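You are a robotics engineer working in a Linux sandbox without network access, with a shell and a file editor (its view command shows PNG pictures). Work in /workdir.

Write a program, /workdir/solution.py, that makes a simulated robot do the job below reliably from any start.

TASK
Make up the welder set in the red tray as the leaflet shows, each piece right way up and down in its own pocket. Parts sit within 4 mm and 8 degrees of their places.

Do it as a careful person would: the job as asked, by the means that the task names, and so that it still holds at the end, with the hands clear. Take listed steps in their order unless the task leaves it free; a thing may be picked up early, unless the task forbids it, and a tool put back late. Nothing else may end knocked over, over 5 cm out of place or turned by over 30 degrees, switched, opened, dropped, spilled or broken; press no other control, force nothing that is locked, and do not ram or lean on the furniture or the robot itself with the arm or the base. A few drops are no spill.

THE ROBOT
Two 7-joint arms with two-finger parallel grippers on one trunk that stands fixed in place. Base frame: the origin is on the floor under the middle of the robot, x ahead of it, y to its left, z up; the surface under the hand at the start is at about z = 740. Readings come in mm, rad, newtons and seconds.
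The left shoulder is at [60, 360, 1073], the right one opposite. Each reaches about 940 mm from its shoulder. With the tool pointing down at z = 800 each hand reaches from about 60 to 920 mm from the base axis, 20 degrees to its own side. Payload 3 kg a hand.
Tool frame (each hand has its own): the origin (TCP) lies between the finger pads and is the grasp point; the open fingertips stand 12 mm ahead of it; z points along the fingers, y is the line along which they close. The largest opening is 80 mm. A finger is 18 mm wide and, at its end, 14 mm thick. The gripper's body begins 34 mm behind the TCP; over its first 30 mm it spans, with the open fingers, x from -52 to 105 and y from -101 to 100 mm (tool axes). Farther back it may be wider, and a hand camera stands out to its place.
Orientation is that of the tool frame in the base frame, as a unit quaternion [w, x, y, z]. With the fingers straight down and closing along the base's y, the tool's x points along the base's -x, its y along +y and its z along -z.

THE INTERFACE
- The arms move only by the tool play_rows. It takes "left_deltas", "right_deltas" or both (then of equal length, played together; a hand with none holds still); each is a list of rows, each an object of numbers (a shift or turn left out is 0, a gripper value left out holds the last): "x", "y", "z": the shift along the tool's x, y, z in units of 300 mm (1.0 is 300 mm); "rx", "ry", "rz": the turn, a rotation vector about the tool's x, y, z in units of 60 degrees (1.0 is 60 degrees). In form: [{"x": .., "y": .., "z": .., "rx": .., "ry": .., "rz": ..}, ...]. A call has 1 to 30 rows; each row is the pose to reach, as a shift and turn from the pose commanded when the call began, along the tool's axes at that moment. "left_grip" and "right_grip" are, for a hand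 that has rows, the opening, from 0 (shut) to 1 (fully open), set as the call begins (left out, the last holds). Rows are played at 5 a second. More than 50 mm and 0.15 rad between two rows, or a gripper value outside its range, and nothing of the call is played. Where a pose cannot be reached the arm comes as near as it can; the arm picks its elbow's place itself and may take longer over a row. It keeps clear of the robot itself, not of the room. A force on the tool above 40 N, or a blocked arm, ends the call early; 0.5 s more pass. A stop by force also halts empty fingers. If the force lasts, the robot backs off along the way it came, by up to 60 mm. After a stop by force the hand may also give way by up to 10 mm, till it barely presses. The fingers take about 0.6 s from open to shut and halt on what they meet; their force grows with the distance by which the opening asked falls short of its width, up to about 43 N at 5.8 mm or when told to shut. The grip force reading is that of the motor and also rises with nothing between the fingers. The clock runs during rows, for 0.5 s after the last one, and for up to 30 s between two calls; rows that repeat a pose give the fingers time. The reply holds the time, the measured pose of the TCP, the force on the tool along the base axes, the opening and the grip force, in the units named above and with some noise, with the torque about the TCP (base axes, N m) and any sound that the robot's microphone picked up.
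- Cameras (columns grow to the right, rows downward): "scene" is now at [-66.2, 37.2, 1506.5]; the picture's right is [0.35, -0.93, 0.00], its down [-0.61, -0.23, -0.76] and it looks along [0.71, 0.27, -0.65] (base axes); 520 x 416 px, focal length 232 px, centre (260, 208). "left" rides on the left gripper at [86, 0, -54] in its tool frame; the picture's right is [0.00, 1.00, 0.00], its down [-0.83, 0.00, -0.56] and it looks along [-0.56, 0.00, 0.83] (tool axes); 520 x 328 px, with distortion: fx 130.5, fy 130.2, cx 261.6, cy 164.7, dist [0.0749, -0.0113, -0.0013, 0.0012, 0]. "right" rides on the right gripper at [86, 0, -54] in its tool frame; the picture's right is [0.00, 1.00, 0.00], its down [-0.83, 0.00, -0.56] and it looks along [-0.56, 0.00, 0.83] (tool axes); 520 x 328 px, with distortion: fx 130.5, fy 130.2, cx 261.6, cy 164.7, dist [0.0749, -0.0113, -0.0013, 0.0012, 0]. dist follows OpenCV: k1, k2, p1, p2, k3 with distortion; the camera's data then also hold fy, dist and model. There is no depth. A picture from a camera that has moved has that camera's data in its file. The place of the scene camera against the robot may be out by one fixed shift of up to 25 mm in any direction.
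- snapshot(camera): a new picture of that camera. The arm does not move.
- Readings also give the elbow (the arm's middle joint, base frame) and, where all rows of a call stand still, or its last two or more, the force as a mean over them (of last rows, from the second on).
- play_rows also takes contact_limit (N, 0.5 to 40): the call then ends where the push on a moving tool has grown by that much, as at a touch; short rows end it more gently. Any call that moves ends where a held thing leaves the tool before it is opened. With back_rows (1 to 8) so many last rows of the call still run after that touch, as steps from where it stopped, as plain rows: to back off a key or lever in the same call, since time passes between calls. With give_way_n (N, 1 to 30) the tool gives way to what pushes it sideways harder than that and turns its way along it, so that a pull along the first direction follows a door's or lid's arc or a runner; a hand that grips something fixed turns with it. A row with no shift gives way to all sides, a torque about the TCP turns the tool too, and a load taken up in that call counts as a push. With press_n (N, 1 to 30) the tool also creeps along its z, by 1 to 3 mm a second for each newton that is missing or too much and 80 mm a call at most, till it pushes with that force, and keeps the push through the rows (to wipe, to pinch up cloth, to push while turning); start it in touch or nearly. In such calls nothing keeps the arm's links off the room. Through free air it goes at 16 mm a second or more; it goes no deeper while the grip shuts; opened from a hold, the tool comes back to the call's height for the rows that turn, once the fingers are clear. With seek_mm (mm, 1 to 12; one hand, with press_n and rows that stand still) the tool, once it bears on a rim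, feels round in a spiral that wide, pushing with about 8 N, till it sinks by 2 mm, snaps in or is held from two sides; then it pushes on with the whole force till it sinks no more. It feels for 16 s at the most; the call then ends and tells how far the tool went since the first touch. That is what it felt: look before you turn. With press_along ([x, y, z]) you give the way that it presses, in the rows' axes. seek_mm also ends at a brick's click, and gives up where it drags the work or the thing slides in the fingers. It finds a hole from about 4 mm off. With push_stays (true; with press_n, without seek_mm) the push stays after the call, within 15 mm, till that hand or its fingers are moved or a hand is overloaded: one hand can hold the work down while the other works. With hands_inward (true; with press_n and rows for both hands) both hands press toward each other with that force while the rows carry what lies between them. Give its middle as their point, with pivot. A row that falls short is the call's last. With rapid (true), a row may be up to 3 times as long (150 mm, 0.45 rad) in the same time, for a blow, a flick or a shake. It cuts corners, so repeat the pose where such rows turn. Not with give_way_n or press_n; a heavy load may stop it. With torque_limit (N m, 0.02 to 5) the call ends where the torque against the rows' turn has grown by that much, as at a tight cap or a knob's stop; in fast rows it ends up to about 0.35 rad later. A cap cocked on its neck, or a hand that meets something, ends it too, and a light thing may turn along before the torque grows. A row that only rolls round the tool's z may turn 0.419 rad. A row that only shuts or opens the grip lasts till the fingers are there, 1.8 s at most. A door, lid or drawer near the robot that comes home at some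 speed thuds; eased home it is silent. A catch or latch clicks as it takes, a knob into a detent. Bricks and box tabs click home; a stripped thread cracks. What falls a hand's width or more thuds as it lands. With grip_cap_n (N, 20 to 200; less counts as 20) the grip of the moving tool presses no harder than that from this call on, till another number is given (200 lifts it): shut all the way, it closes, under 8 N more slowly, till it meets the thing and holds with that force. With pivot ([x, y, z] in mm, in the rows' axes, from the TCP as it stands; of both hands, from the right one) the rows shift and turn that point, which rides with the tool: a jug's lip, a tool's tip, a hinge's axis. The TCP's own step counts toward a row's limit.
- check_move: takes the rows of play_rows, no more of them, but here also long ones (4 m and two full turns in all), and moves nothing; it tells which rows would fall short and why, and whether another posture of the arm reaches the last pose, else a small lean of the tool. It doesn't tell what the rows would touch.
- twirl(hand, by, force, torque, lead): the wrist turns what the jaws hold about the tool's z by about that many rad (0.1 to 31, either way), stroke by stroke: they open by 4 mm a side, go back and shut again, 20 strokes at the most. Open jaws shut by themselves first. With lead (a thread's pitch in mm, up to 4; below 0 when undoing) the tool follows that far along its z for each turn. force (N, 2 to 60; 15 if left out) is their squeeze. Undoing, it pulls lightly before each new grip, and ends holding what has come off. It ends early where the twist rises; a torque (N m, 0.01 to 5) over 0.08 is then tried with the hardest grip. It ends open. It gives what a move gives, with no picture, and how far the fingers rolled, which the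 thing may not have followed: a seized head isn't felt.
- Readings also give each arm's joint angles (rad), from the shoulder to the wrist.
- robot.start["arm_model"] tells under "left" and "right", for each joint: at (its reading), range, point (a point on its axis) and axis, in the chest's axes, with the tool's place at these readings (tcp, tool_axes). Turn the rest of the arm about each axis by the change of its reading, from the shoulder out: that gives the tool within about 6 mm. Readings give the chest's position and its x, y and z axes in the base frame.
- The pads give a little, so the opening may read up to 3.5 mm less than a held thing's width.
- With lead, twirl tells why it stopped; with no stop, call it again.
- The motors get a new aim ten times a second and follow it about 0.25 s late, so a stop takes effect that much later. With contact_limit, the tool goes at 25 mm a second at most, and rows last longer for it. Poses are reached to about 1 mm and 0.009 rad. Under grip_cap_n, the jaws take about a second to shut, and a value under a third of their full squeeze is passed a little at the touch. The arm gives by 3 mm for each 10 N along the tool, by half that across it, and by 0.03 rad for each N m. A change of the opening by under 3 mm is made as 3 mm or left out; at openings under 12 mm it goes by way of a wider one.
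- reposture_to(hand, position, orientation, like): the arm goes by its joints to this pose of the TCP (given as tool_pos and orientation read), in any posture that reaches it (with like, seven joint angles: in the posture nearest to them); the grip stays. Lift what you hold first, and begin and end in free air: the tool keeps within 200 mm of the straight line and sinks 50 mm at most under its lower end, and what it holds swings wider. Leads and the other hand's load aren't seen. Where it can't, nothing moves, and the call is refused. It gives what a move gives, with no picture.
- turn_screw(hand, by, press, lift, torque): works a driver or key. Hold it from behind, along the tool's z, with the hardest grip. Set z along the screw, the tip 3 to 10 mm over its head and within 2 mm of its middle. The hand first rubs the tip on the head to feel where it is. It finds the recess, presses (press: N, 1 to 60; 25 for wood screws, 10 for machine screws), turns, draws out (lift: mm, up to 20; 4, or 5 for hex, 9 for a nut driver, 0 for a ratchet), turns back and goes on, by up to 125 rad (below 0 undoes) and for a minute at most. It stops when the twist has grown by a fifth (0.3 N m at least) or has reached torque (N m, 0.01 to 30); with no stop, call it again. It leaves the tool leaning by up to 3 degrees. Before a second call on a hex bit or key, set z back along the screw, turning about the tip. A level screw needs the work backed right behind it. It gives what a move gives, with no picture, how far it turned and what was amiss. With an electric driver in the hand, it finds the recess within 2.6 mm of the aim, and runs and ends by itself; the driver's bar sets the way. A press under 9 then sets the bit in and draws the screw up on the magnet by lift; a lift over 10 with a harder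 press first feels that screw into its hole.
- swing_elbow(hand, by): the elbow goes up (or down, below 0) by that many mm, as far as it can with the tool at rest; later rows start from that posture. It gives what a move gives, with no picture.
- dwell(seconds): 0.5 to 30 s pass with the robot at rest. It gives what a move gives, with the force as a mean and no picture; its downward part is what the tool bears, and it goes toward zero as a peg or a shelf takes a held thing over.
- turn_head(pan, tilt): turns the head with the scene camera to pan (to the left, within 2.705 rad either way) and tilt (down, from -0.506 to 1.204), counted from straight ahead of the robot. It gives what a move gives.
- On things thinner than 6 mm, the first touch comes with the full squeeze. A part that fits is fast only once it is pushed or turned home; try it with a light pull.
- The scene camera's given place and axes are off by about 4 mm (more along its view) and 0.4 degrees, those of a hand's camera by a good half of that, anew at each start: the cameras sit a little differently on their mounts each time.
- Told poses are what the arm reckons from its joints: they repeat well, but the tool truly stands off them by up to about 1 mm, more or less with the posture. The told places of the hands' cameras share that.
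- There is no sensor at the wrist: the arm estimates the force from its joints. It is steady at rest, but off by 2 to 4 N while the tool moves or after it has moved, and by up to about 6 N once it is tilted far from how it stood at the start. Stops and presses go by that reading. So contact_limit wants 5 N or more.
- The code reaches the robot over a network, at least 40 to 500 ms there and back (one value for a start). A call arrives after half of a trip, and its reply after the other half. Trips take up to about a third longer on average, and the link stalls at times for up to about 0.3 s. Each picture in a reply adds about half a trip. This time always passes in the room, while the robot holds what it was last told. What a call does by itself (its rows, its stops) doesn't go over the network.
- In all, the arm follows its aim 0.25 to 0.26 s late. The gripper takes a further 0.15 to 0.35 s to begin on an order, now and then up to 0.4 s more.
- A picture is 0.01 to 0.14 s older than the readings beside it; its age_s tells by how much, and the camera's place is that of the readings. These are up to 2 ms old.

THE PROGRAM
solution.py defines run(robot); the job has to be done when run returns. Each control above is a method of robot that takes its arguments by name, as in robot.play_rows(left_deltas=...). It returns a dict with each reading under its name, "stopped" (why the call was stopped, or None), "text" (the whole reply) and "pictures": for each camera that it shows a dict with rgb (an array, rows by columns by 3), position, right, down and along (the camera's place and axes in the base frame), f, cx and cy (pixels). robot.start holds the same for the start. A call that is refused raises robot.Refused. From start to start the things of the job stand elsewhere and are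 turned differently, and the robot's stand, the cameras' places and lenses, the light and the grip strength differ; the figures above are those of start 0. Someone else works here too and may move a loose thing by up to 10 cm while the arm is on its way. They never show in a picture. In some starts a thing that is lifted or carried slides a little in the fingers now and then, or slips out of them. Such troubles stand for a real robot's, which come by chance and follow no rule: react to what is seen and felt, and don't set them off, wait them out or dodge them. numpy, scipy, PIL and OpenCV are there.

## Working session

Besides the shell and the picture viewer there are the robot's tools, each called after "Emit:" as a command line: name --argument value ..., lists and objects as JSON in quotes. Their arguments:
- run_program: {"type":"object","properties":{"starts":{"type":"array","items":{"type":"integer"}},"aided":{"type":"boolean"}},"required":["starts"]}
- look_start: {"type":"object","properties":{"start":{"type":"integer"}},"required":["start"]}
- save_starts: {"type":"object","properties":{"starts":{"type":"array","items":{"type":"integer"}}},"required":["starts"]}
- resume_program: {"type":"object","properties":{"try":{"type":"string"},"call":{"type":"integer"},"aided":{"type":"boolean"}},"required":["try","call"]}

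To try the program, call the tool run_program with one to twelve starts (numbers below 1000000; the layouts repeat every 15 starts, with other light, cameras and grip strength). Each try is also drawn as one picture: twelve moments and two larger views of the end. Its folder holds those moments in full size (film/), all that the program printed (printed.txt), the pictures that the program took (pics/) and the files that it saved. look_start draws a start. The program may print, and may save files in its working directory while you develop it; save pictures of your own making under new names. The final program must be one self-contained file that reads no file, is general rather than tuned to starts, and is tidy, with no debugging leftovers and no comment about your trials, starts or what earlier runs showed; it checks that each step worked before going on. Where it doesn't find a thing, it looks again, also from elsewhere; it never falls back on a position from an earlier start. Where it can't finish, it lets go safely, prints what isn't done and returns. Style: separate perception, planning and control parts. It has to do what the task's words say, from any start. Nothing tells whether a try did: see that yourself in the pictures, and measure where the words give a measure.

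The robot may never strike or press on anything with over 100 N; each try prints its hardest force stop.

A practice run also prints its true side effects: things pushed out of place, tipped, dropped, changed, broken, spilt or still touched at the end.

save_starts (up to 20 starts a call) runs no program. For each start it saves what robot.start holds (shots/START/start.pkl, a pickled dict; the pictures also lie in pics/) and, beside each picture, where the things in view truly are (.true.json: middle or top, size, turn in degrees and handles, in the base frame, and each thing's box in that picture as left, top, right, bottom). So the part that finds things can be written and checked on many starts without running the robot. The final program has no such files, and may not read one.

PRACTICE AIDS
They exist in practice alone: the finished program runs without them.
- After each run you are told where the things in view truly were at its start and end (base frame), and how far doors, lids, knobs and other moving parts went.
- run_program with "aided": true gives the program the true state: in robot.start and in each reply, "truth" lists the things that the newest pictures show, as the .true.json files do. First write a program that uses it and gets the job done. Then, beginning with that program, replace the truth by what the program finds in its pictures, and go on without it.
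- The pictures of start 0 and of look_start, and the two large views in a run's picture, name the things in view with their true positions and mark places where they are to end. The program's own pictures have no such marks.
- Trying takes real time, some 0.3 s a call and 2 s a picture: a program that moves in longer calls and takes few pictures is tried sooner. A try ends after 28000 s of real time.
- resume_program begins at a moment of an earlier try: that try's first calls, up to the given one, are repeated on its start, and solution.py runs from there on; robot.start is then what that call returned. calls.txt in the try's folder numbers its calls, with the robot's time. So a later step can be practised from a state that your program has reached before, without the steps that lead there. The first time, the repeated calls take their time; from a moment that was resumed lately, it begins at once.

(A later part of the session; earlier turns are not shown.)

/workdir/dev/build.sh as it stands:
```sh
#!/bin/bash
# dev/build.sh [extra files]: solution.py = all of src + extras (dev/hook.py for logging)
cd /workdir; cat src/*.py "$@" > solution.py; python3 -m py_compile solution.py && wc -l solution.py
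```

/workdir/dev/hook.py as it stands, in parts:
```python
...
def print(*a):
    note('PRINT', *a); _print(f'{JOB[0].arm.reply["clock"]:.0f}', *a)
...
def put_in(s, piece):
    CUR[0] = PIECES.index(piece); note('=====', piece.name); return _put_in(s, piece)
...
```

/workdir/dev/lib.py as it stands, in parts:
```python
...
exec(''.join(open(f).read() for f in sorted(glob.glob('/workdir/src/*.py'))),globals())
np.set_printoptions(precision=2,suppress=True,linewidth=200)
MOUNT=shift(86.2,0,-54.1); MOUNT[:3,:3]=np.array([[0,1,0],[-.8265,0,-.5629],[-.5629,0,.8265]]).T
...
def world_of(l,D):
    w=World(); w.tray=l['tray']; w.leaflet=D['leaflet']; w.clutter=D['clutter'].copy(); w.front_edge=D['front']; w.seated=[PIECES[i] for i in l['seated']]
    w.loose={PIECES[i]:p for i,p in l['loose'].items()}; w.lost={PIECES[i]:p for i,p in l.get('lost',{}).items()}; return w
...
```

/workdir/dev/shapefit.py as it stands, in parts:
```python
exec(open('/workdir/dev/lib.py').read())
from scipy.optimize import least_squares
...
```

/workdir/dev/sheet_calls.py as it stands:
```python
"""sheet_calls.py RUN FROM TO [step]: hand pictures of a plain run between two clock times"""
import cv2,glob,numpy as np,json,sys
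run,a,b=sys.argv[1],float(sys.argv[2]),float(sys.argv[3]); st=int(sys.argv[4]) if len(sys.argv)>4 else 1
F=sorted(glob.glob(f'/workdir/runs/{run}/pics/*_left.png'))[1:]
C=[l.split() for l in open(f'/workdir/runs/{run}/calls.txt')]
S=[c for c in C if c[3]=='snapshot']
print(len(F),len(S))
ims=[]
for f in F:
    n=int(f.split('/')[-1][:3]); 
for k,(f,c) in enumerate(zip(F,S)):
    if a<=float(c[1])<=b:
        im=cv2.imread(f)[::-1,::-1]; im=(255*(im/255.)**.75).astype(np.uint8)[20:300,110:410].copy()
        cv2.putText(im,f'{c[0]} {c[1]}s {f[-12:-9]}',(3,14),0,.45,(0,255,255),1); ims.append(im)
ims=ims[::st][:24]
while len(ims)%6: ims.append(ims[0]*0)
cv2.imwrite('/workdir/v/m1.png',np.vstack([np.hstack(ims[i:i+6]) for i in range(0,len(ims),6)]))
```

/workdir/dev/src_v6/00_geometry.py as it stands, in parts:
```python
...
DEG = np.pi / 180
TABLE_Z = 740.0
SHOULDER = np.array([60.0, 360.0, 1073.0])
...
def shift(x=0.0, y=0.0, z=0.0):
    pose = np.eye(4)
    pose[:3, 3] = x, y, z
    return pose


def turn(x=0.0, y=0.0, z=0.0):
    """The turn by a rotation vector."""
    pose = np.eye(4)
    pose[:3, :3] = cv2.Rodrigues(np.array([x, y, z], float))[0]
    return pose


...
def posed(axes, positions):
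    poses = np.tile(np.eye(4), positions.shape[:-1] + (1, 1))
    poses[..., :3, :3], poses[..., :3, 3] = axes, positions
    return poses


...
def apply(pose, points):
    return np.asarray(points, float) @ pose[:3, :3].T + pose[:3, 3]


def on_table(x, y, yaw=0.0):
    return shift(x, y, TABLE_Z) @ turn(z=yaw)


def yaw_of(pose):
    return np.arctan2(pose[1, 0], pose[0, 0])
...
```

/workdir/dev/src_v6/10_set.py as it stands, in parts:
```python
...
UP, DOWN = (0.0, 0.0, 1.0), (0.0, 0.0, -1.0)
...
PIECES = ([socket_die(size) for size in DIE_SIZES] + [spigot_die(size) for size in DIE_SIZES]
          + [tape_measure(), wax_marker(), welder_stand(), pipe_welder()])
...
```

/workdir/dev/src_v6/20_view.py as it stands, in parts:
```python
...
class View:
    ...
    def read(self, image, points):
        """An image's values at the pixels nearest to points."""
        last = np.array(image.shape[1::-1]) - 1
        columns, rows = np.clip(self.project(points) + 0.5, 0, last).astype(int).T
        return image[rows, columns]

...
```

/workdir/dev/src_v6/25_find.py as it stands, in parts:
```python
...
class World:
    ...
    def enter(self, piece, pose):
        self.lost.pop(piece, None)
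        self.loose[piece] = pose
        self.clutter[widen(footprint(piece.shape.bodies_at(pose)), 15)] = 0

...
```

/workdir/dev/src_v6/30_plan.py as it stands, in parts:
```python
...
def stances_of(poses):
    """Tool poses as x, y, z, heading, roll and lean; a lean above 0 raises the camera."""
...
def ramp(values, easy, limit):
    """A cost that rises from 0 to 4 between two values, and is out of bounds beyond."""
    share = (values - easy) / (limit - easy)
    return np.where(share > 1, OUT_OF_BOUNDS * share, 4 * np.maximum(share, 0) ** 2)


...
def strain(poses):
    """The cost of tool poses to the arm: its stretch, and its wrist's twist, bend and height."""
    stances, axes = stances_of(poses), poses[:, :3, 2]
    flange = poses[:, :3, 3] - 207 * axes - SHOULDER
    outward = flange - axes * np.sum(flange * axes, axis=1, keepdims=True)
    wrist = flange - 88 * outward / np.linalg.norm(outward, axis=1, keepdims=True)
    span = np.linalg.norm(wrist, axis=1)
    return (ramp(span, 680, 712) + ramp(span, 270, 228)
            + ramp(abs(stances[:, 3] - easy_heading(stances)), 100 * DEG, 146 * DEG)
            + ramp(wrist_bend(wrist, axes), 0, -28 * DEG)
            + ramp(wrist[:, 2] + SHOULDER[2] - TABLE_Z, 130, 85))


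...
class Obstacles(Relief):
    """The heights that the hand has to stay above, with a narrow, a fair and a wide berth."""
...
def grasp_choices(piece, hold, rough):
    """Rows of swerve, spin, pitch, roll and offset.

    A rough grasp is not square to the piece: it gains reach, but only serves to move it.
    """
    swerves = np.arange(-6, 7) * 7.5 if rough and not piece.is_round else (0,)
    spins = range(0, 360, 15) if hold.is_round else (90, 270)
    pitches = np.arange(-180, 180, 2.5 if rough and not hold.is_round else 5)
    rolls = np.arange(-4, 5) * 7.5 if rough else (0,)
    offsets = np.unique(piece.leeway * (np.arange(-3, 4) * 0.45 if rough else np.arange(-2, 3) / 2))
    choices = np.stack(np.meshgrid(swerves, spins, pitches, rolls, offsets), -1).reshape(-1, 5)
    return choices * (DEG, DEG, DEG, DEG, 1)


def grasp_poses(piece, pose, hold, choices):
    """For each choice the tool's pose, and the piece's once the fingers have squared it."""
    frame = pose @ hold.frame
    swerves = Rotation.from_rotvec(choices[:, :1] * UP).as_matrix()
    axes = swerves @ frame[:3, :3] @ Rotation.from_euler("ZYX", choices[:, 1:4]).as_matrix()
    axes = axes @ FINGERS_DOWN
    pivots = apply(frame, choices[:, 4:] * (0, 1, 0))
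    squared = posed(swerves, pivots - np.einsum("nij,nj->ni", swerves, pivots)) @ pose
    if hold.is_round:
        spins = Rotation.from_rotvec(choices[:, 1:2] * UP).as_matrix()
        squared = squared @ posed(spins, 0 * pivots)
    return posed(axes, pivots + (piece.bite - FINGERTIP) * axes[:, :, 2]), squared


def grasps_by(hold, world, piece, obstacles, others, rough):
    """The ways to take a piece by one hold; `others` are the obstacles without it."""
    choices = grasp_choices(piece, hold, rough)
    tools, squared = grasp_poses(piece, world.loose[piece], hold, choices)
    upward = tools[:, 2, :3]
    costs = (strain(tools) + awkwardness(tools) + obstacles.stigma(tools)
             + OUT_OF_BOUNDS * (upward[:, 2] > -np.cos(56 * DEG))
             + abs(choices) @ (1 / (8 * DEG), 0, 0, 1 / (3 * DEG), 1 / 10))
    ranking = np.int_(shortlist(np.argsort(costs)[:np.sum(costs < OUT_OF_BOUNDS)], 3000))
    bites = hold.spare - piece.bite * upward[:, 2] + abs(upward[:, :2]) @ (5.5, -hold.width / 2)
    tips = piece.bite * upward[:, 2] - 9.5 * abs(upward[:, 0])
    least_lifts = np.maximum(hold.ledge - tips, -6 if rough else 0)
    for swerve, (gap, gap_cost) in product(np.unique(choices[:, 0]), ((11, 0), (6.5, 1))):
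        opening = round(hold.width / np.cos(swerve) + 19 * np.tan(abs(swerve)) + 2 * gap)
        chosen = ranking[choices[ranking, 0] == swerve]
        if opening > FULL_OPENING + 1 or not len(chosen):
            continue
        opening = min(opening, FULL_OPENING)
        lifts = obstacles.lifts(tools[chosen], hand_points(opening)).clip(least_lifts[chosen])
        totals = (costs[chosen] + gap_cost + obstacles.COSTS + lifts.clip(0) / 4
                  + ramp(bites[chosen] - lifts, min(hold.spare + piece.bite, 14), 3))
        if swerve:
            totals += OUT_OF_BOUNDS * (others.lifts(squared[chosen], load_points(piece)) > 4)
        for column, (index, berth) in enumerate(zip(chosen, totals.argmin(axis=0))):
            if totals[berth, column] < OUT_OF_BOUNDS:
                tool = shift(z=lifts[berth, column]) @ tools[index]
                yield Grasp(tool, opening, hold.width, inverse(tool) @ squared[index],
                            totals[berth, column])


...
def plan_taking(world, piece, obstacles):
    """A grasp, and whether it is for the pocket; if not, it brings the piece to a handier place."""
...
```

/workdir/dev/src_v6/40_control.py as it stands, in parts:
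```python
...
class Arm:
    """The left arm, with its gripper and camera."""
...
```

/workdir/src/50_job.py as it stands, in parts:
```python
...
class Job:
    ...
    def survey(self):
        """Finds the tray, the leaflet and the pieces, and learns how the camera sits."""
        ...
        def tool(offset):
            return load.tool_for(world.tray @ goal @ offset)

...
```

```bash
cd /workdir; python3 - <<'E'
p='src/30_plan.py'; s=open(p).read()
s=s.replace("ramp(span, 680, 712)","ramp(span, 680, 716)",1)
s=s.replace('''    A rough grasp is not square to the piece: it gains reach, but only serves to move it.
''','''    A rough grasp is askew or off the middle: it gains reach, but only serves to move the piece.
''',1)
s=s.replace('''    offsets = np.unique(piece.leeway * (np.arange(-3, 4) * 0.45 if rough else np.arange(-2, 3) / 2))
''','''    leeway = 6 * rough if hold.is_round else piece.leeway
    offsets = np.unique(leeway * (np.arange(-3, 4) * 0.45 if rough else np.arange(-2, 3) / 2))
''',1)
s=s.replace('''    pivots = apply(frame, choices[:, 4:] * (0, 1, 0))
    squared = posed(swerves, pivots - np.einsum("nij,nj->ni", swerves, pivots)) @ pose
    if hold.is_round:
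        spins = Rotation.from_rotvec(choices[:, 1:2] * UP).as_matrix()
        squared''','''    spins = Rotation.from_rotvec(choices[:, 1:2] * UP).as_matrix()
    pivots = apply(frame, choices[:, 4:] * spins[:, :, 0])
    squared = posed(swerves, pivots - np.einsum("nij,nj->ni", swerves, pivots)) @ pose
    if hold.is_round:
        squared''',1)
s=s.replace("0, 0, 1 / (3 * DEG), 1 / 10))","0, 0, 1 / (3 * DEG), 0.8 if hold.is_round else 0.1))",1)
open(p,'w').write(s)
p='src/00_geometry.py'; s=open(p).read()
s=s.replace('''def on_table(x, y, yaw=0.0):
    return shift(x, y, TABLE_Z) @ turn(z=yaw)


''','',1)
open(p,'w').write(s)
p='dev/lib.py'; s=open(p).read()
s=s.replace("np.set_printoptions","def on_table(x, y, yaw=0.0): return shift(x, y, TABLE_Z) @ turn(z=yaw)\nnp.set_printoptions",1)
open(p,'w').write(s)
E
cd dev; cat > t_far.py <<'E'
from lib import *
D=pickle.load(open('/workdir/runs/040_start114/log.pkl','rb'))
for k in (4,0,7,3,8):
    p=PIECES[k]; out=[]
    for r in (870,885,893,898,902,906):
        l=[l for l in D['log'] if l['piece']==4][0]; w=world_of(l,D)
        w.seated=[q for q in w.seated if q is not p]; w.loose.pop(PIECES[4],None)
        d=np.array([832,-338.]); xy=SHOULDER[:2]+d/np.linalg.norm(d)*r
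        w.enter(p,shift(*xy,w.table)); t0=time.time()
        g,fp=plan_taking(w,p,Obstacles(w))
        out.append(f'{r}: '+('none' if g is None else f'c{g.cost:.0f} {(stances_of(g.tool)[4:]/DEG).round()} off{np.linalg.norm(g.tool[:2,3]-xy):.0f} z{g.tool[2,3]:.0f}'))
    print(p.name,' | '.join(out),f'{time.time()-t0:.1f}s')
E
python3 t_far.py; awk 'length>100{print FILENAME": "FNR}' ../src/*.py; python3 sheet_calls.py 041_start129 195 330
```

```text
20 mm spigot die 870: c8 [ 0. 35.] off2 z766 | 885: c10 [ 0. 40.] off3 z766 | 893: c15 [-0. 45.] off6 z766 | 898: c19 [-0. 45.] off11 z766 | 902: none | 906: none 0.6s
20 mm socket die 870: c8 [ 0. 30.] off2 z766 | 885: c10 [ 0. 40.] off3 z766 | 893: c14 [-0. 45.] off6 z759 | 898: c18 [-0. 45.] off11 z759 | 902: none | 906: none 0.8s
40 mm spigot die 870: c8 [ 0. 30.] off2 z766 | 885: c10 [ 0. 40.] off3 z766 | 893: c15 [-0. 45.] off6 z766 | 898: c19 [-0. 45.] off11 z766 | 902: none | 906: none 0.7s
40 mm socket die 870: c7 [ 0. 35.] off2 z766 | 885: c10 [ 0. 40.] off3 z766 | 893: c14 [-0. 45.] off6 z759 | 898: c18 [-0. 45.] off11 z759 | 902: none | 906: none 0.7s
tape measure 870: c8 [ 0. 35.] off3 z762 | 885: c10 [ 0. 40.] off3 z761 | 893: c15 [ 0. 45.] off6 z757 | 898: c19 [-0. 45.] off12 z757 | 902: none | 906: none 0.7s
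262 262
```

View /workdir/v/m1.png

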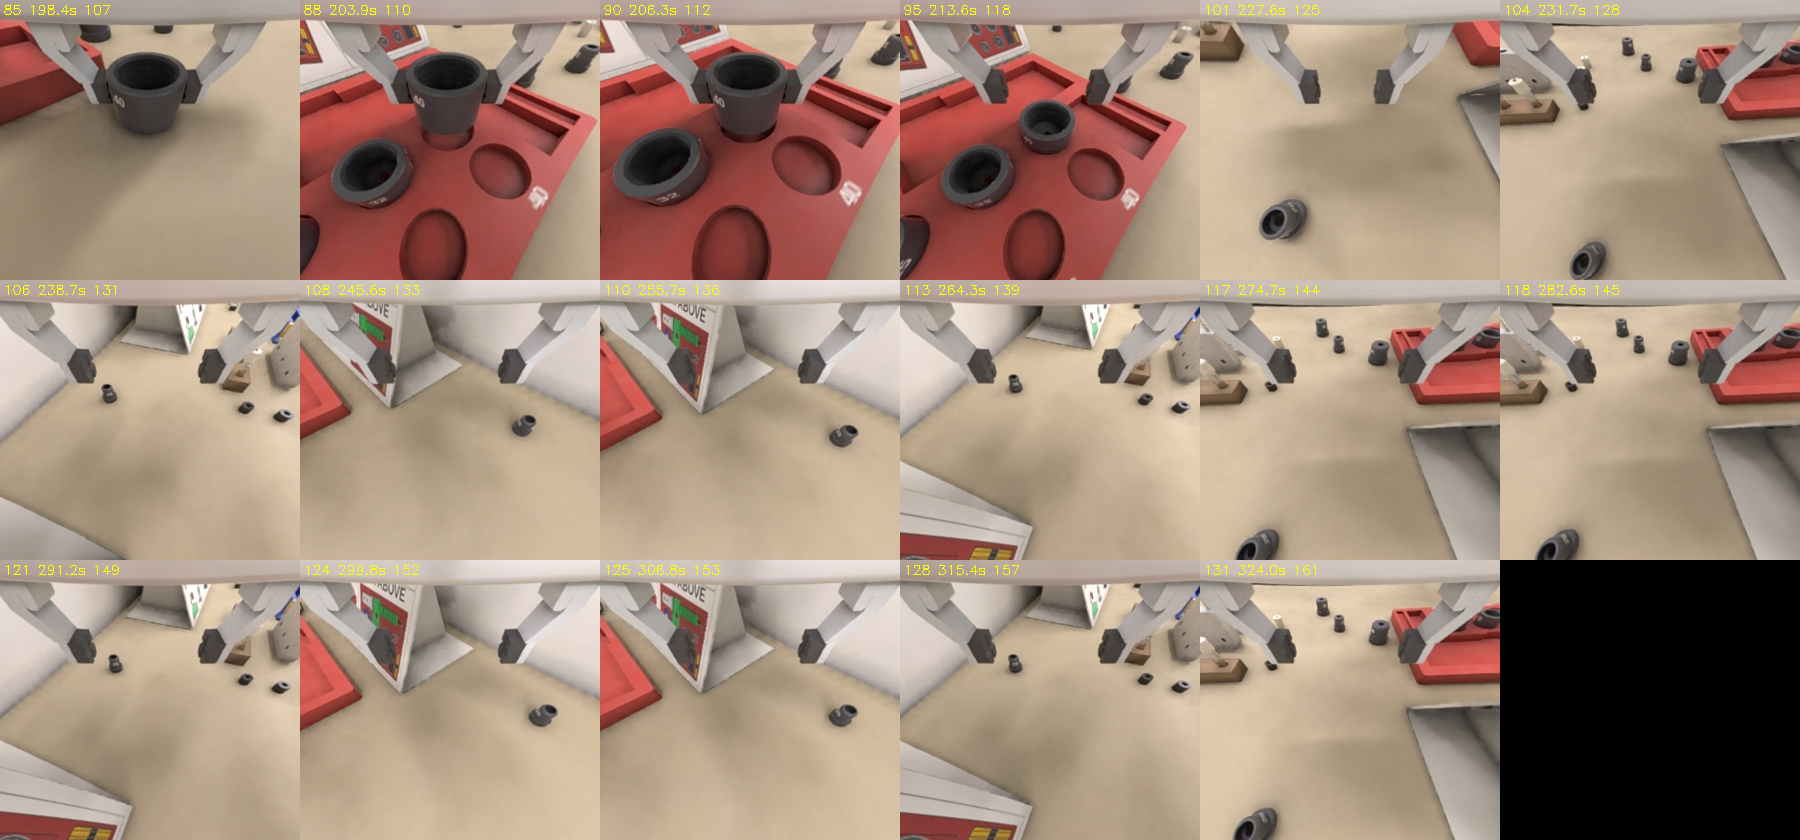

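```bash
cd /workdir && cat > dev/resumed.py <<'E'


# ---- dev: lets the job begin from a resumed moment (robot.start may lack readings or pictures)
_run_resumed = run
def run(robot):
    r = robot.dwell(seconds=0.5)
    class R:
        start = {**r, "pictures": robot.snapshot(camera="left")["pictures"]}
        Refused = robot.Refused
        def __getattr__(s, n): return getattr(robot, n)
    Arm.park_right_arm = lambda s: None
    _do = Job.do
    def do(s):
        s.survey(); s.put_in(PIECES[4])
    Job.do = do
    _run_resumed(R())
E
dev/build.sh dev/hook.py dev/resumed.py; sed -n 94,97p runs/041_start129/calls.txt
```

```text
2205 solution.py
94 213.1 s play_rows
95 213.6 s snapshot
96 215.9 s play_rows
97 220.1 s play_rows
```

Emit:
resume_program --try "041_start129" --call 103 --aided true

```text
start 129: the program ran to its end; ended at 473 s after 89 calls; force stops 0; side effects: none; picture: runs/042_start129/film.png
truly, at the start (base frame, mm): moulded set tray middle [600.0, 412.0, 752.0], turned -92.0 degrees; twenty millimetre socket die middle [706.0, 199.0, 754.0], turned 171.0 degrees; twenty millimetre spigot die middle [809.0, 73.0, 755.0], turned -139.0 degrees; twenty-five millimetre socket die middle [677.0, 135.0, 755.0], turned -69.0 degrees; twenty-five millimetre spigot die middle [518.0, 107.0, 756.0], turned 131.0 degrees; thirty-two millimetre socket die middle [323.0, 52.0, 756.0], turned 125.0 degrees; thirty-two millimetre spigot die middle [427.0, 62.0, 757.0], turned -122.0 degrees; forty millimetre socket die middle [404.0, 261.0, 758.0], turned -176.0 degrees; forty millimetre spigot die middle [573.0, 198.0, 759.0], turned -94.0 degrees; tested pipe welder middle [606.0, 655.0, 768.0], turned -3.0 degrees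; welder stand middle [573.0, 846.0, 759.0], turned 14.0 degrees; wax marker middle [762.0, 827.0, 748.0], turned -51.0 degrees; round tape measure middle [309.0, 489.0, 751.0], turned -94.0 degrees; ceramic spacer middle [500.0, -45.0, 752.0], turned -90.0 degrees; ceramic spacer middle [552.0, -45.0, 752.0], turned -90.0 degrees; short spacer middle [605.0, -30.0, 747.0], turned -90.0 degrees
truly, at the end (base frame, mm): moulded set tray middle [600.0, 412.0, 752.0], turned -92.0 degrees; twenty millimetre socket die middle [577.0, 548.0, 766.0], turned 178.0 degrees; twenty millimetre spigot die middle [516.0, 550.0, 769.0], turned -95.0 degrees; twenty-five millimetre socket die middle [574.0, 494.0, 767.0], turned -66.0 degrees; twenty-five millimetre spigot die middle [518.0, 107.0, 756.0], turned 131.0 degrees; thirty-two millimetre socket die middle [573.0, 431.0, 768.0], turned 124.0 degrees; thirty-two millimetre spigot die middle [427.0, 62.0, 757.0], turned -122.0 degrees; forty millimetre socket die middle [570.0, 361.0, 770.0], turned -177.0 degrees; forty millimetre spigot die middle [573.0, 198.0, 759.0], turned -94.0 degrees; tested pipe welder middle [606.0, 655.0, 768.0], turned -3.0 degrees; welder stand middle [573.0, 846.0, 759.0], turned 14.0 degrees; wax marker middle [762.0, 827.0, 748.0], turned -51.0 degrees; round tape measure middle [309.0, 489.0, 751.0], turned -94.0 degrees; leaflet middle [868.0, 415.0, 873.0], turned -91.0 degrees; mounting flange middle [515.0, -605.0, 747.0], turned -90.0 degrees
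472 Not done: 25 mm spigot die, 32 mm spigot die, 40 mm spigot die, tape measure, wax marker, welder stand, pipe welder.
```

```bash
cd /workdir && awk '/PLAN 20 mm spigot/{f=1} f' runs/042_start129/trace.txt | head -24 | sed 's/  */ /g; s/ M \[[^]]*\]//; s/array//' | cut -c1-210
```

```text
 381.0 PLAN 20 mm spigot die 18.7 False [ 881.7 24.9 766.7 -193.6 0. 45. ] open 42
 381.0 play_rows 4 {'left_grip': 0.525} [539.1 412.8 870.1] [70.5 0.1 0.1] F [-0.4, -0.2, -1.0] o 42.0 ff 0.0 J [ 0.4 0.2 -0.5 2.5 0.2 0.5 1. ] 
 385.2 play_rows 22 {'left_grip': 0.525} [633.7 283.6 855.3] [-17.3 0. 15. ] F [-0.1, 0.8, -0.4] o 42.0 ff 0.0 J [ 0.3 0.5 -0.2 1.9 0. 1. -0.2] 
 390.6 play_rows 22 {'left_grip': 0.525} [727.4 153.9 841.7] [-105.6 -0.1 30. ] F [-1.8, -0.5, -1.1] o 42.0 ff 0.0 J [ 0.5 0.8 -0.1 1.5 -0.6 1. -1.1] 
 395.9 play_rows 22 {'left_grip': 0.525} [821.4 25.5 826.4] [-193.7 -0. 44.8] F [-1.3, -0.9, -0.5] o 42.0 ff 0.0 J [ 0.3 1.1 0. 1.3 -1.1 0.1 -2. ] 
 401.3 play_rows 4 {'left_grip': 0.525} [882.1 25.3 827.5] [-193.6 0.1 45.1] F [-1.2, -0.9, -0.6] o 42.0 ff 0.1 J [ 0.2 1.3 0.3 0.9 -0.9 0.3 -2.4] 
 403.1 play_rows 2 {'left_grip': 0.525} [881.8 24.6 803.2] [-193.6 0.2 45.1] F [-0.7, -0.5, -0.1] o 42.0 ff 0.0 J [ 0.2 1.4 0.3 0.8 -0.9 0.3 -2.4] 
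 404.5 look 22 take/check_piece ([892.0, 22.0, 755.0], -137.0, 0, 'in tool', ([-26.7, -0. , 41.5]))
 404.5 fit refit ['20 mm spigot die'] 0.78 46 [-0.4 0.5 0. ] [-0. 0. -0.]
 404.5 fit refit ['25 mm spigot die'] 0.43 52 [1.3 1.4 0. ] [ 0. -0. 0.]
 404.5 fit refit ['32 mm spigot die'] 0.40 67 [-2.9 0.2 0. ] [ 0. -0. -0.]
 404.5 fit refit ['40 mm spigot die'] 0.16 78 [-2.5 0.1 0. ] [-0. -0. 0.]
 404.5 play_rows 2 {} [880.9 25.1 801.6] [-193.7 0. 45.2] F [-0.6, -0.2, 0.1] o 42.0 ff 0.1 J [ 0.2 1.4 0.3 0.8 -0.9 0.3 -2.4] 
 406.5 play_rows 8 {'contact_limit': 8} [880.8 25.2 766.1] [-193.6 0.2 45.1] F [0.1, -0.1, -1.2] o 42.0 ff 0.1 J [ 0.3 1.5 0.3 0.6 -0.9 0.3 -2.5] 
 409.0 play_rows 1 {'left_grip': 0.0} [880.8 25.3 766.2] [-193.6 0.1 45.1] F [0.1, -0.1, -1.2] o 18.2 ff 21.0 J [ 0.3 1.5 0.3 0.6 -0.9 0.3 -2.4] 
 411.0 look 23 take ([892.0, 22.0, 755.0], -137.0, 0, 'in tool', ([ 0.3, 0.6, 16.2]))
 411.0 SETDOWN [690. 60. 740.] tilt 0 drop -9.0
 411.0 play_rows 3 {} [881.1 26.1 810.4] [-193.6 0.1 45.1] F [-1.7, 0.0, -1.2] o 18.2 ff 20.7 J [ 0.2 1.4 0.3 0.8 -0.9 0.3 -2.4] 
 413.4 play_rows 13 {} [680.5 54.2 811.6] [-150.1 0.2 45.1] F [-1.2, -0.1, -0.9] o 18.2 ff 21.1 J [ 0.8 0.8 -0.3 1.8 -1.1 0.6 -1. ] 
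 416.9 look 24 set_down/check_load ([691.0, 60.0, 800.0], -93.0, 0, 'in tool', ([ 0.2, 0.1, 16.7]))
 416.9 fit follow_tray [] 0.90 135 [ 0.1 -0.4 0. ] [0. 0. 0.]
 416.9 play_rows 14 {'contact_limit': 7} [680.9 53.9 765.9] [-150.3 0.2 45.1] F [-1.2, -1.0, -0.6] o 18.2 ff 21.0 J [ 0.8 0.9 -0.3 1.7 -1.2 0.5 -1. ] stopped in row 14 (left hand): the force on the tool changed
 421.5 dwell 0 {'seconds': 0.5} [680.7 54.8 766. ] [-150.1 0.1 45.1] F [-1.4, -1.3, -1.1] o 18.2 ff 21.3 J [ 0.8 0.9 -0.3 1.7 -1.2 0.5 -1. ] 
 422.9 play_rows 1 {'left_grip': 0.3525} [680.7 54.7 766. ] [-149.8 0.1 45.1] F [-1.6, -0.7, 0.3] o 28.1 ff 0.0 J [ 0.8 0.9 -0.3 1.7 -1.2 0.5 -1. ] 
```

```bash
cd /workdir && dev/build.sh && rm -rf dev/src_v7 && cp -r src dev/src_v7 && cp solution.py dev/solution_v7_plain.py; grep -n -i -E "debug|truth|open\(|pickle|on_table" solution.py; tail -12 solution.py
```

```text
2101 solution.py
        self.arm.rise(max(TABLE_Z + 230 - self.arm.aim[2, 3], 0))


def run(robot):
    job = Job(robot)
    for stage in (job.do, job.withdraw):
        try:
            stage()
        except Setback as setback:
            print(f"Stopped: {setback}.")
    missing = [piece.name for piece in PIECES if piece not in job.world.seated]
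    print(f"Not done: {', '.join(missing)}." if missing else "The welder set is made up.")
```

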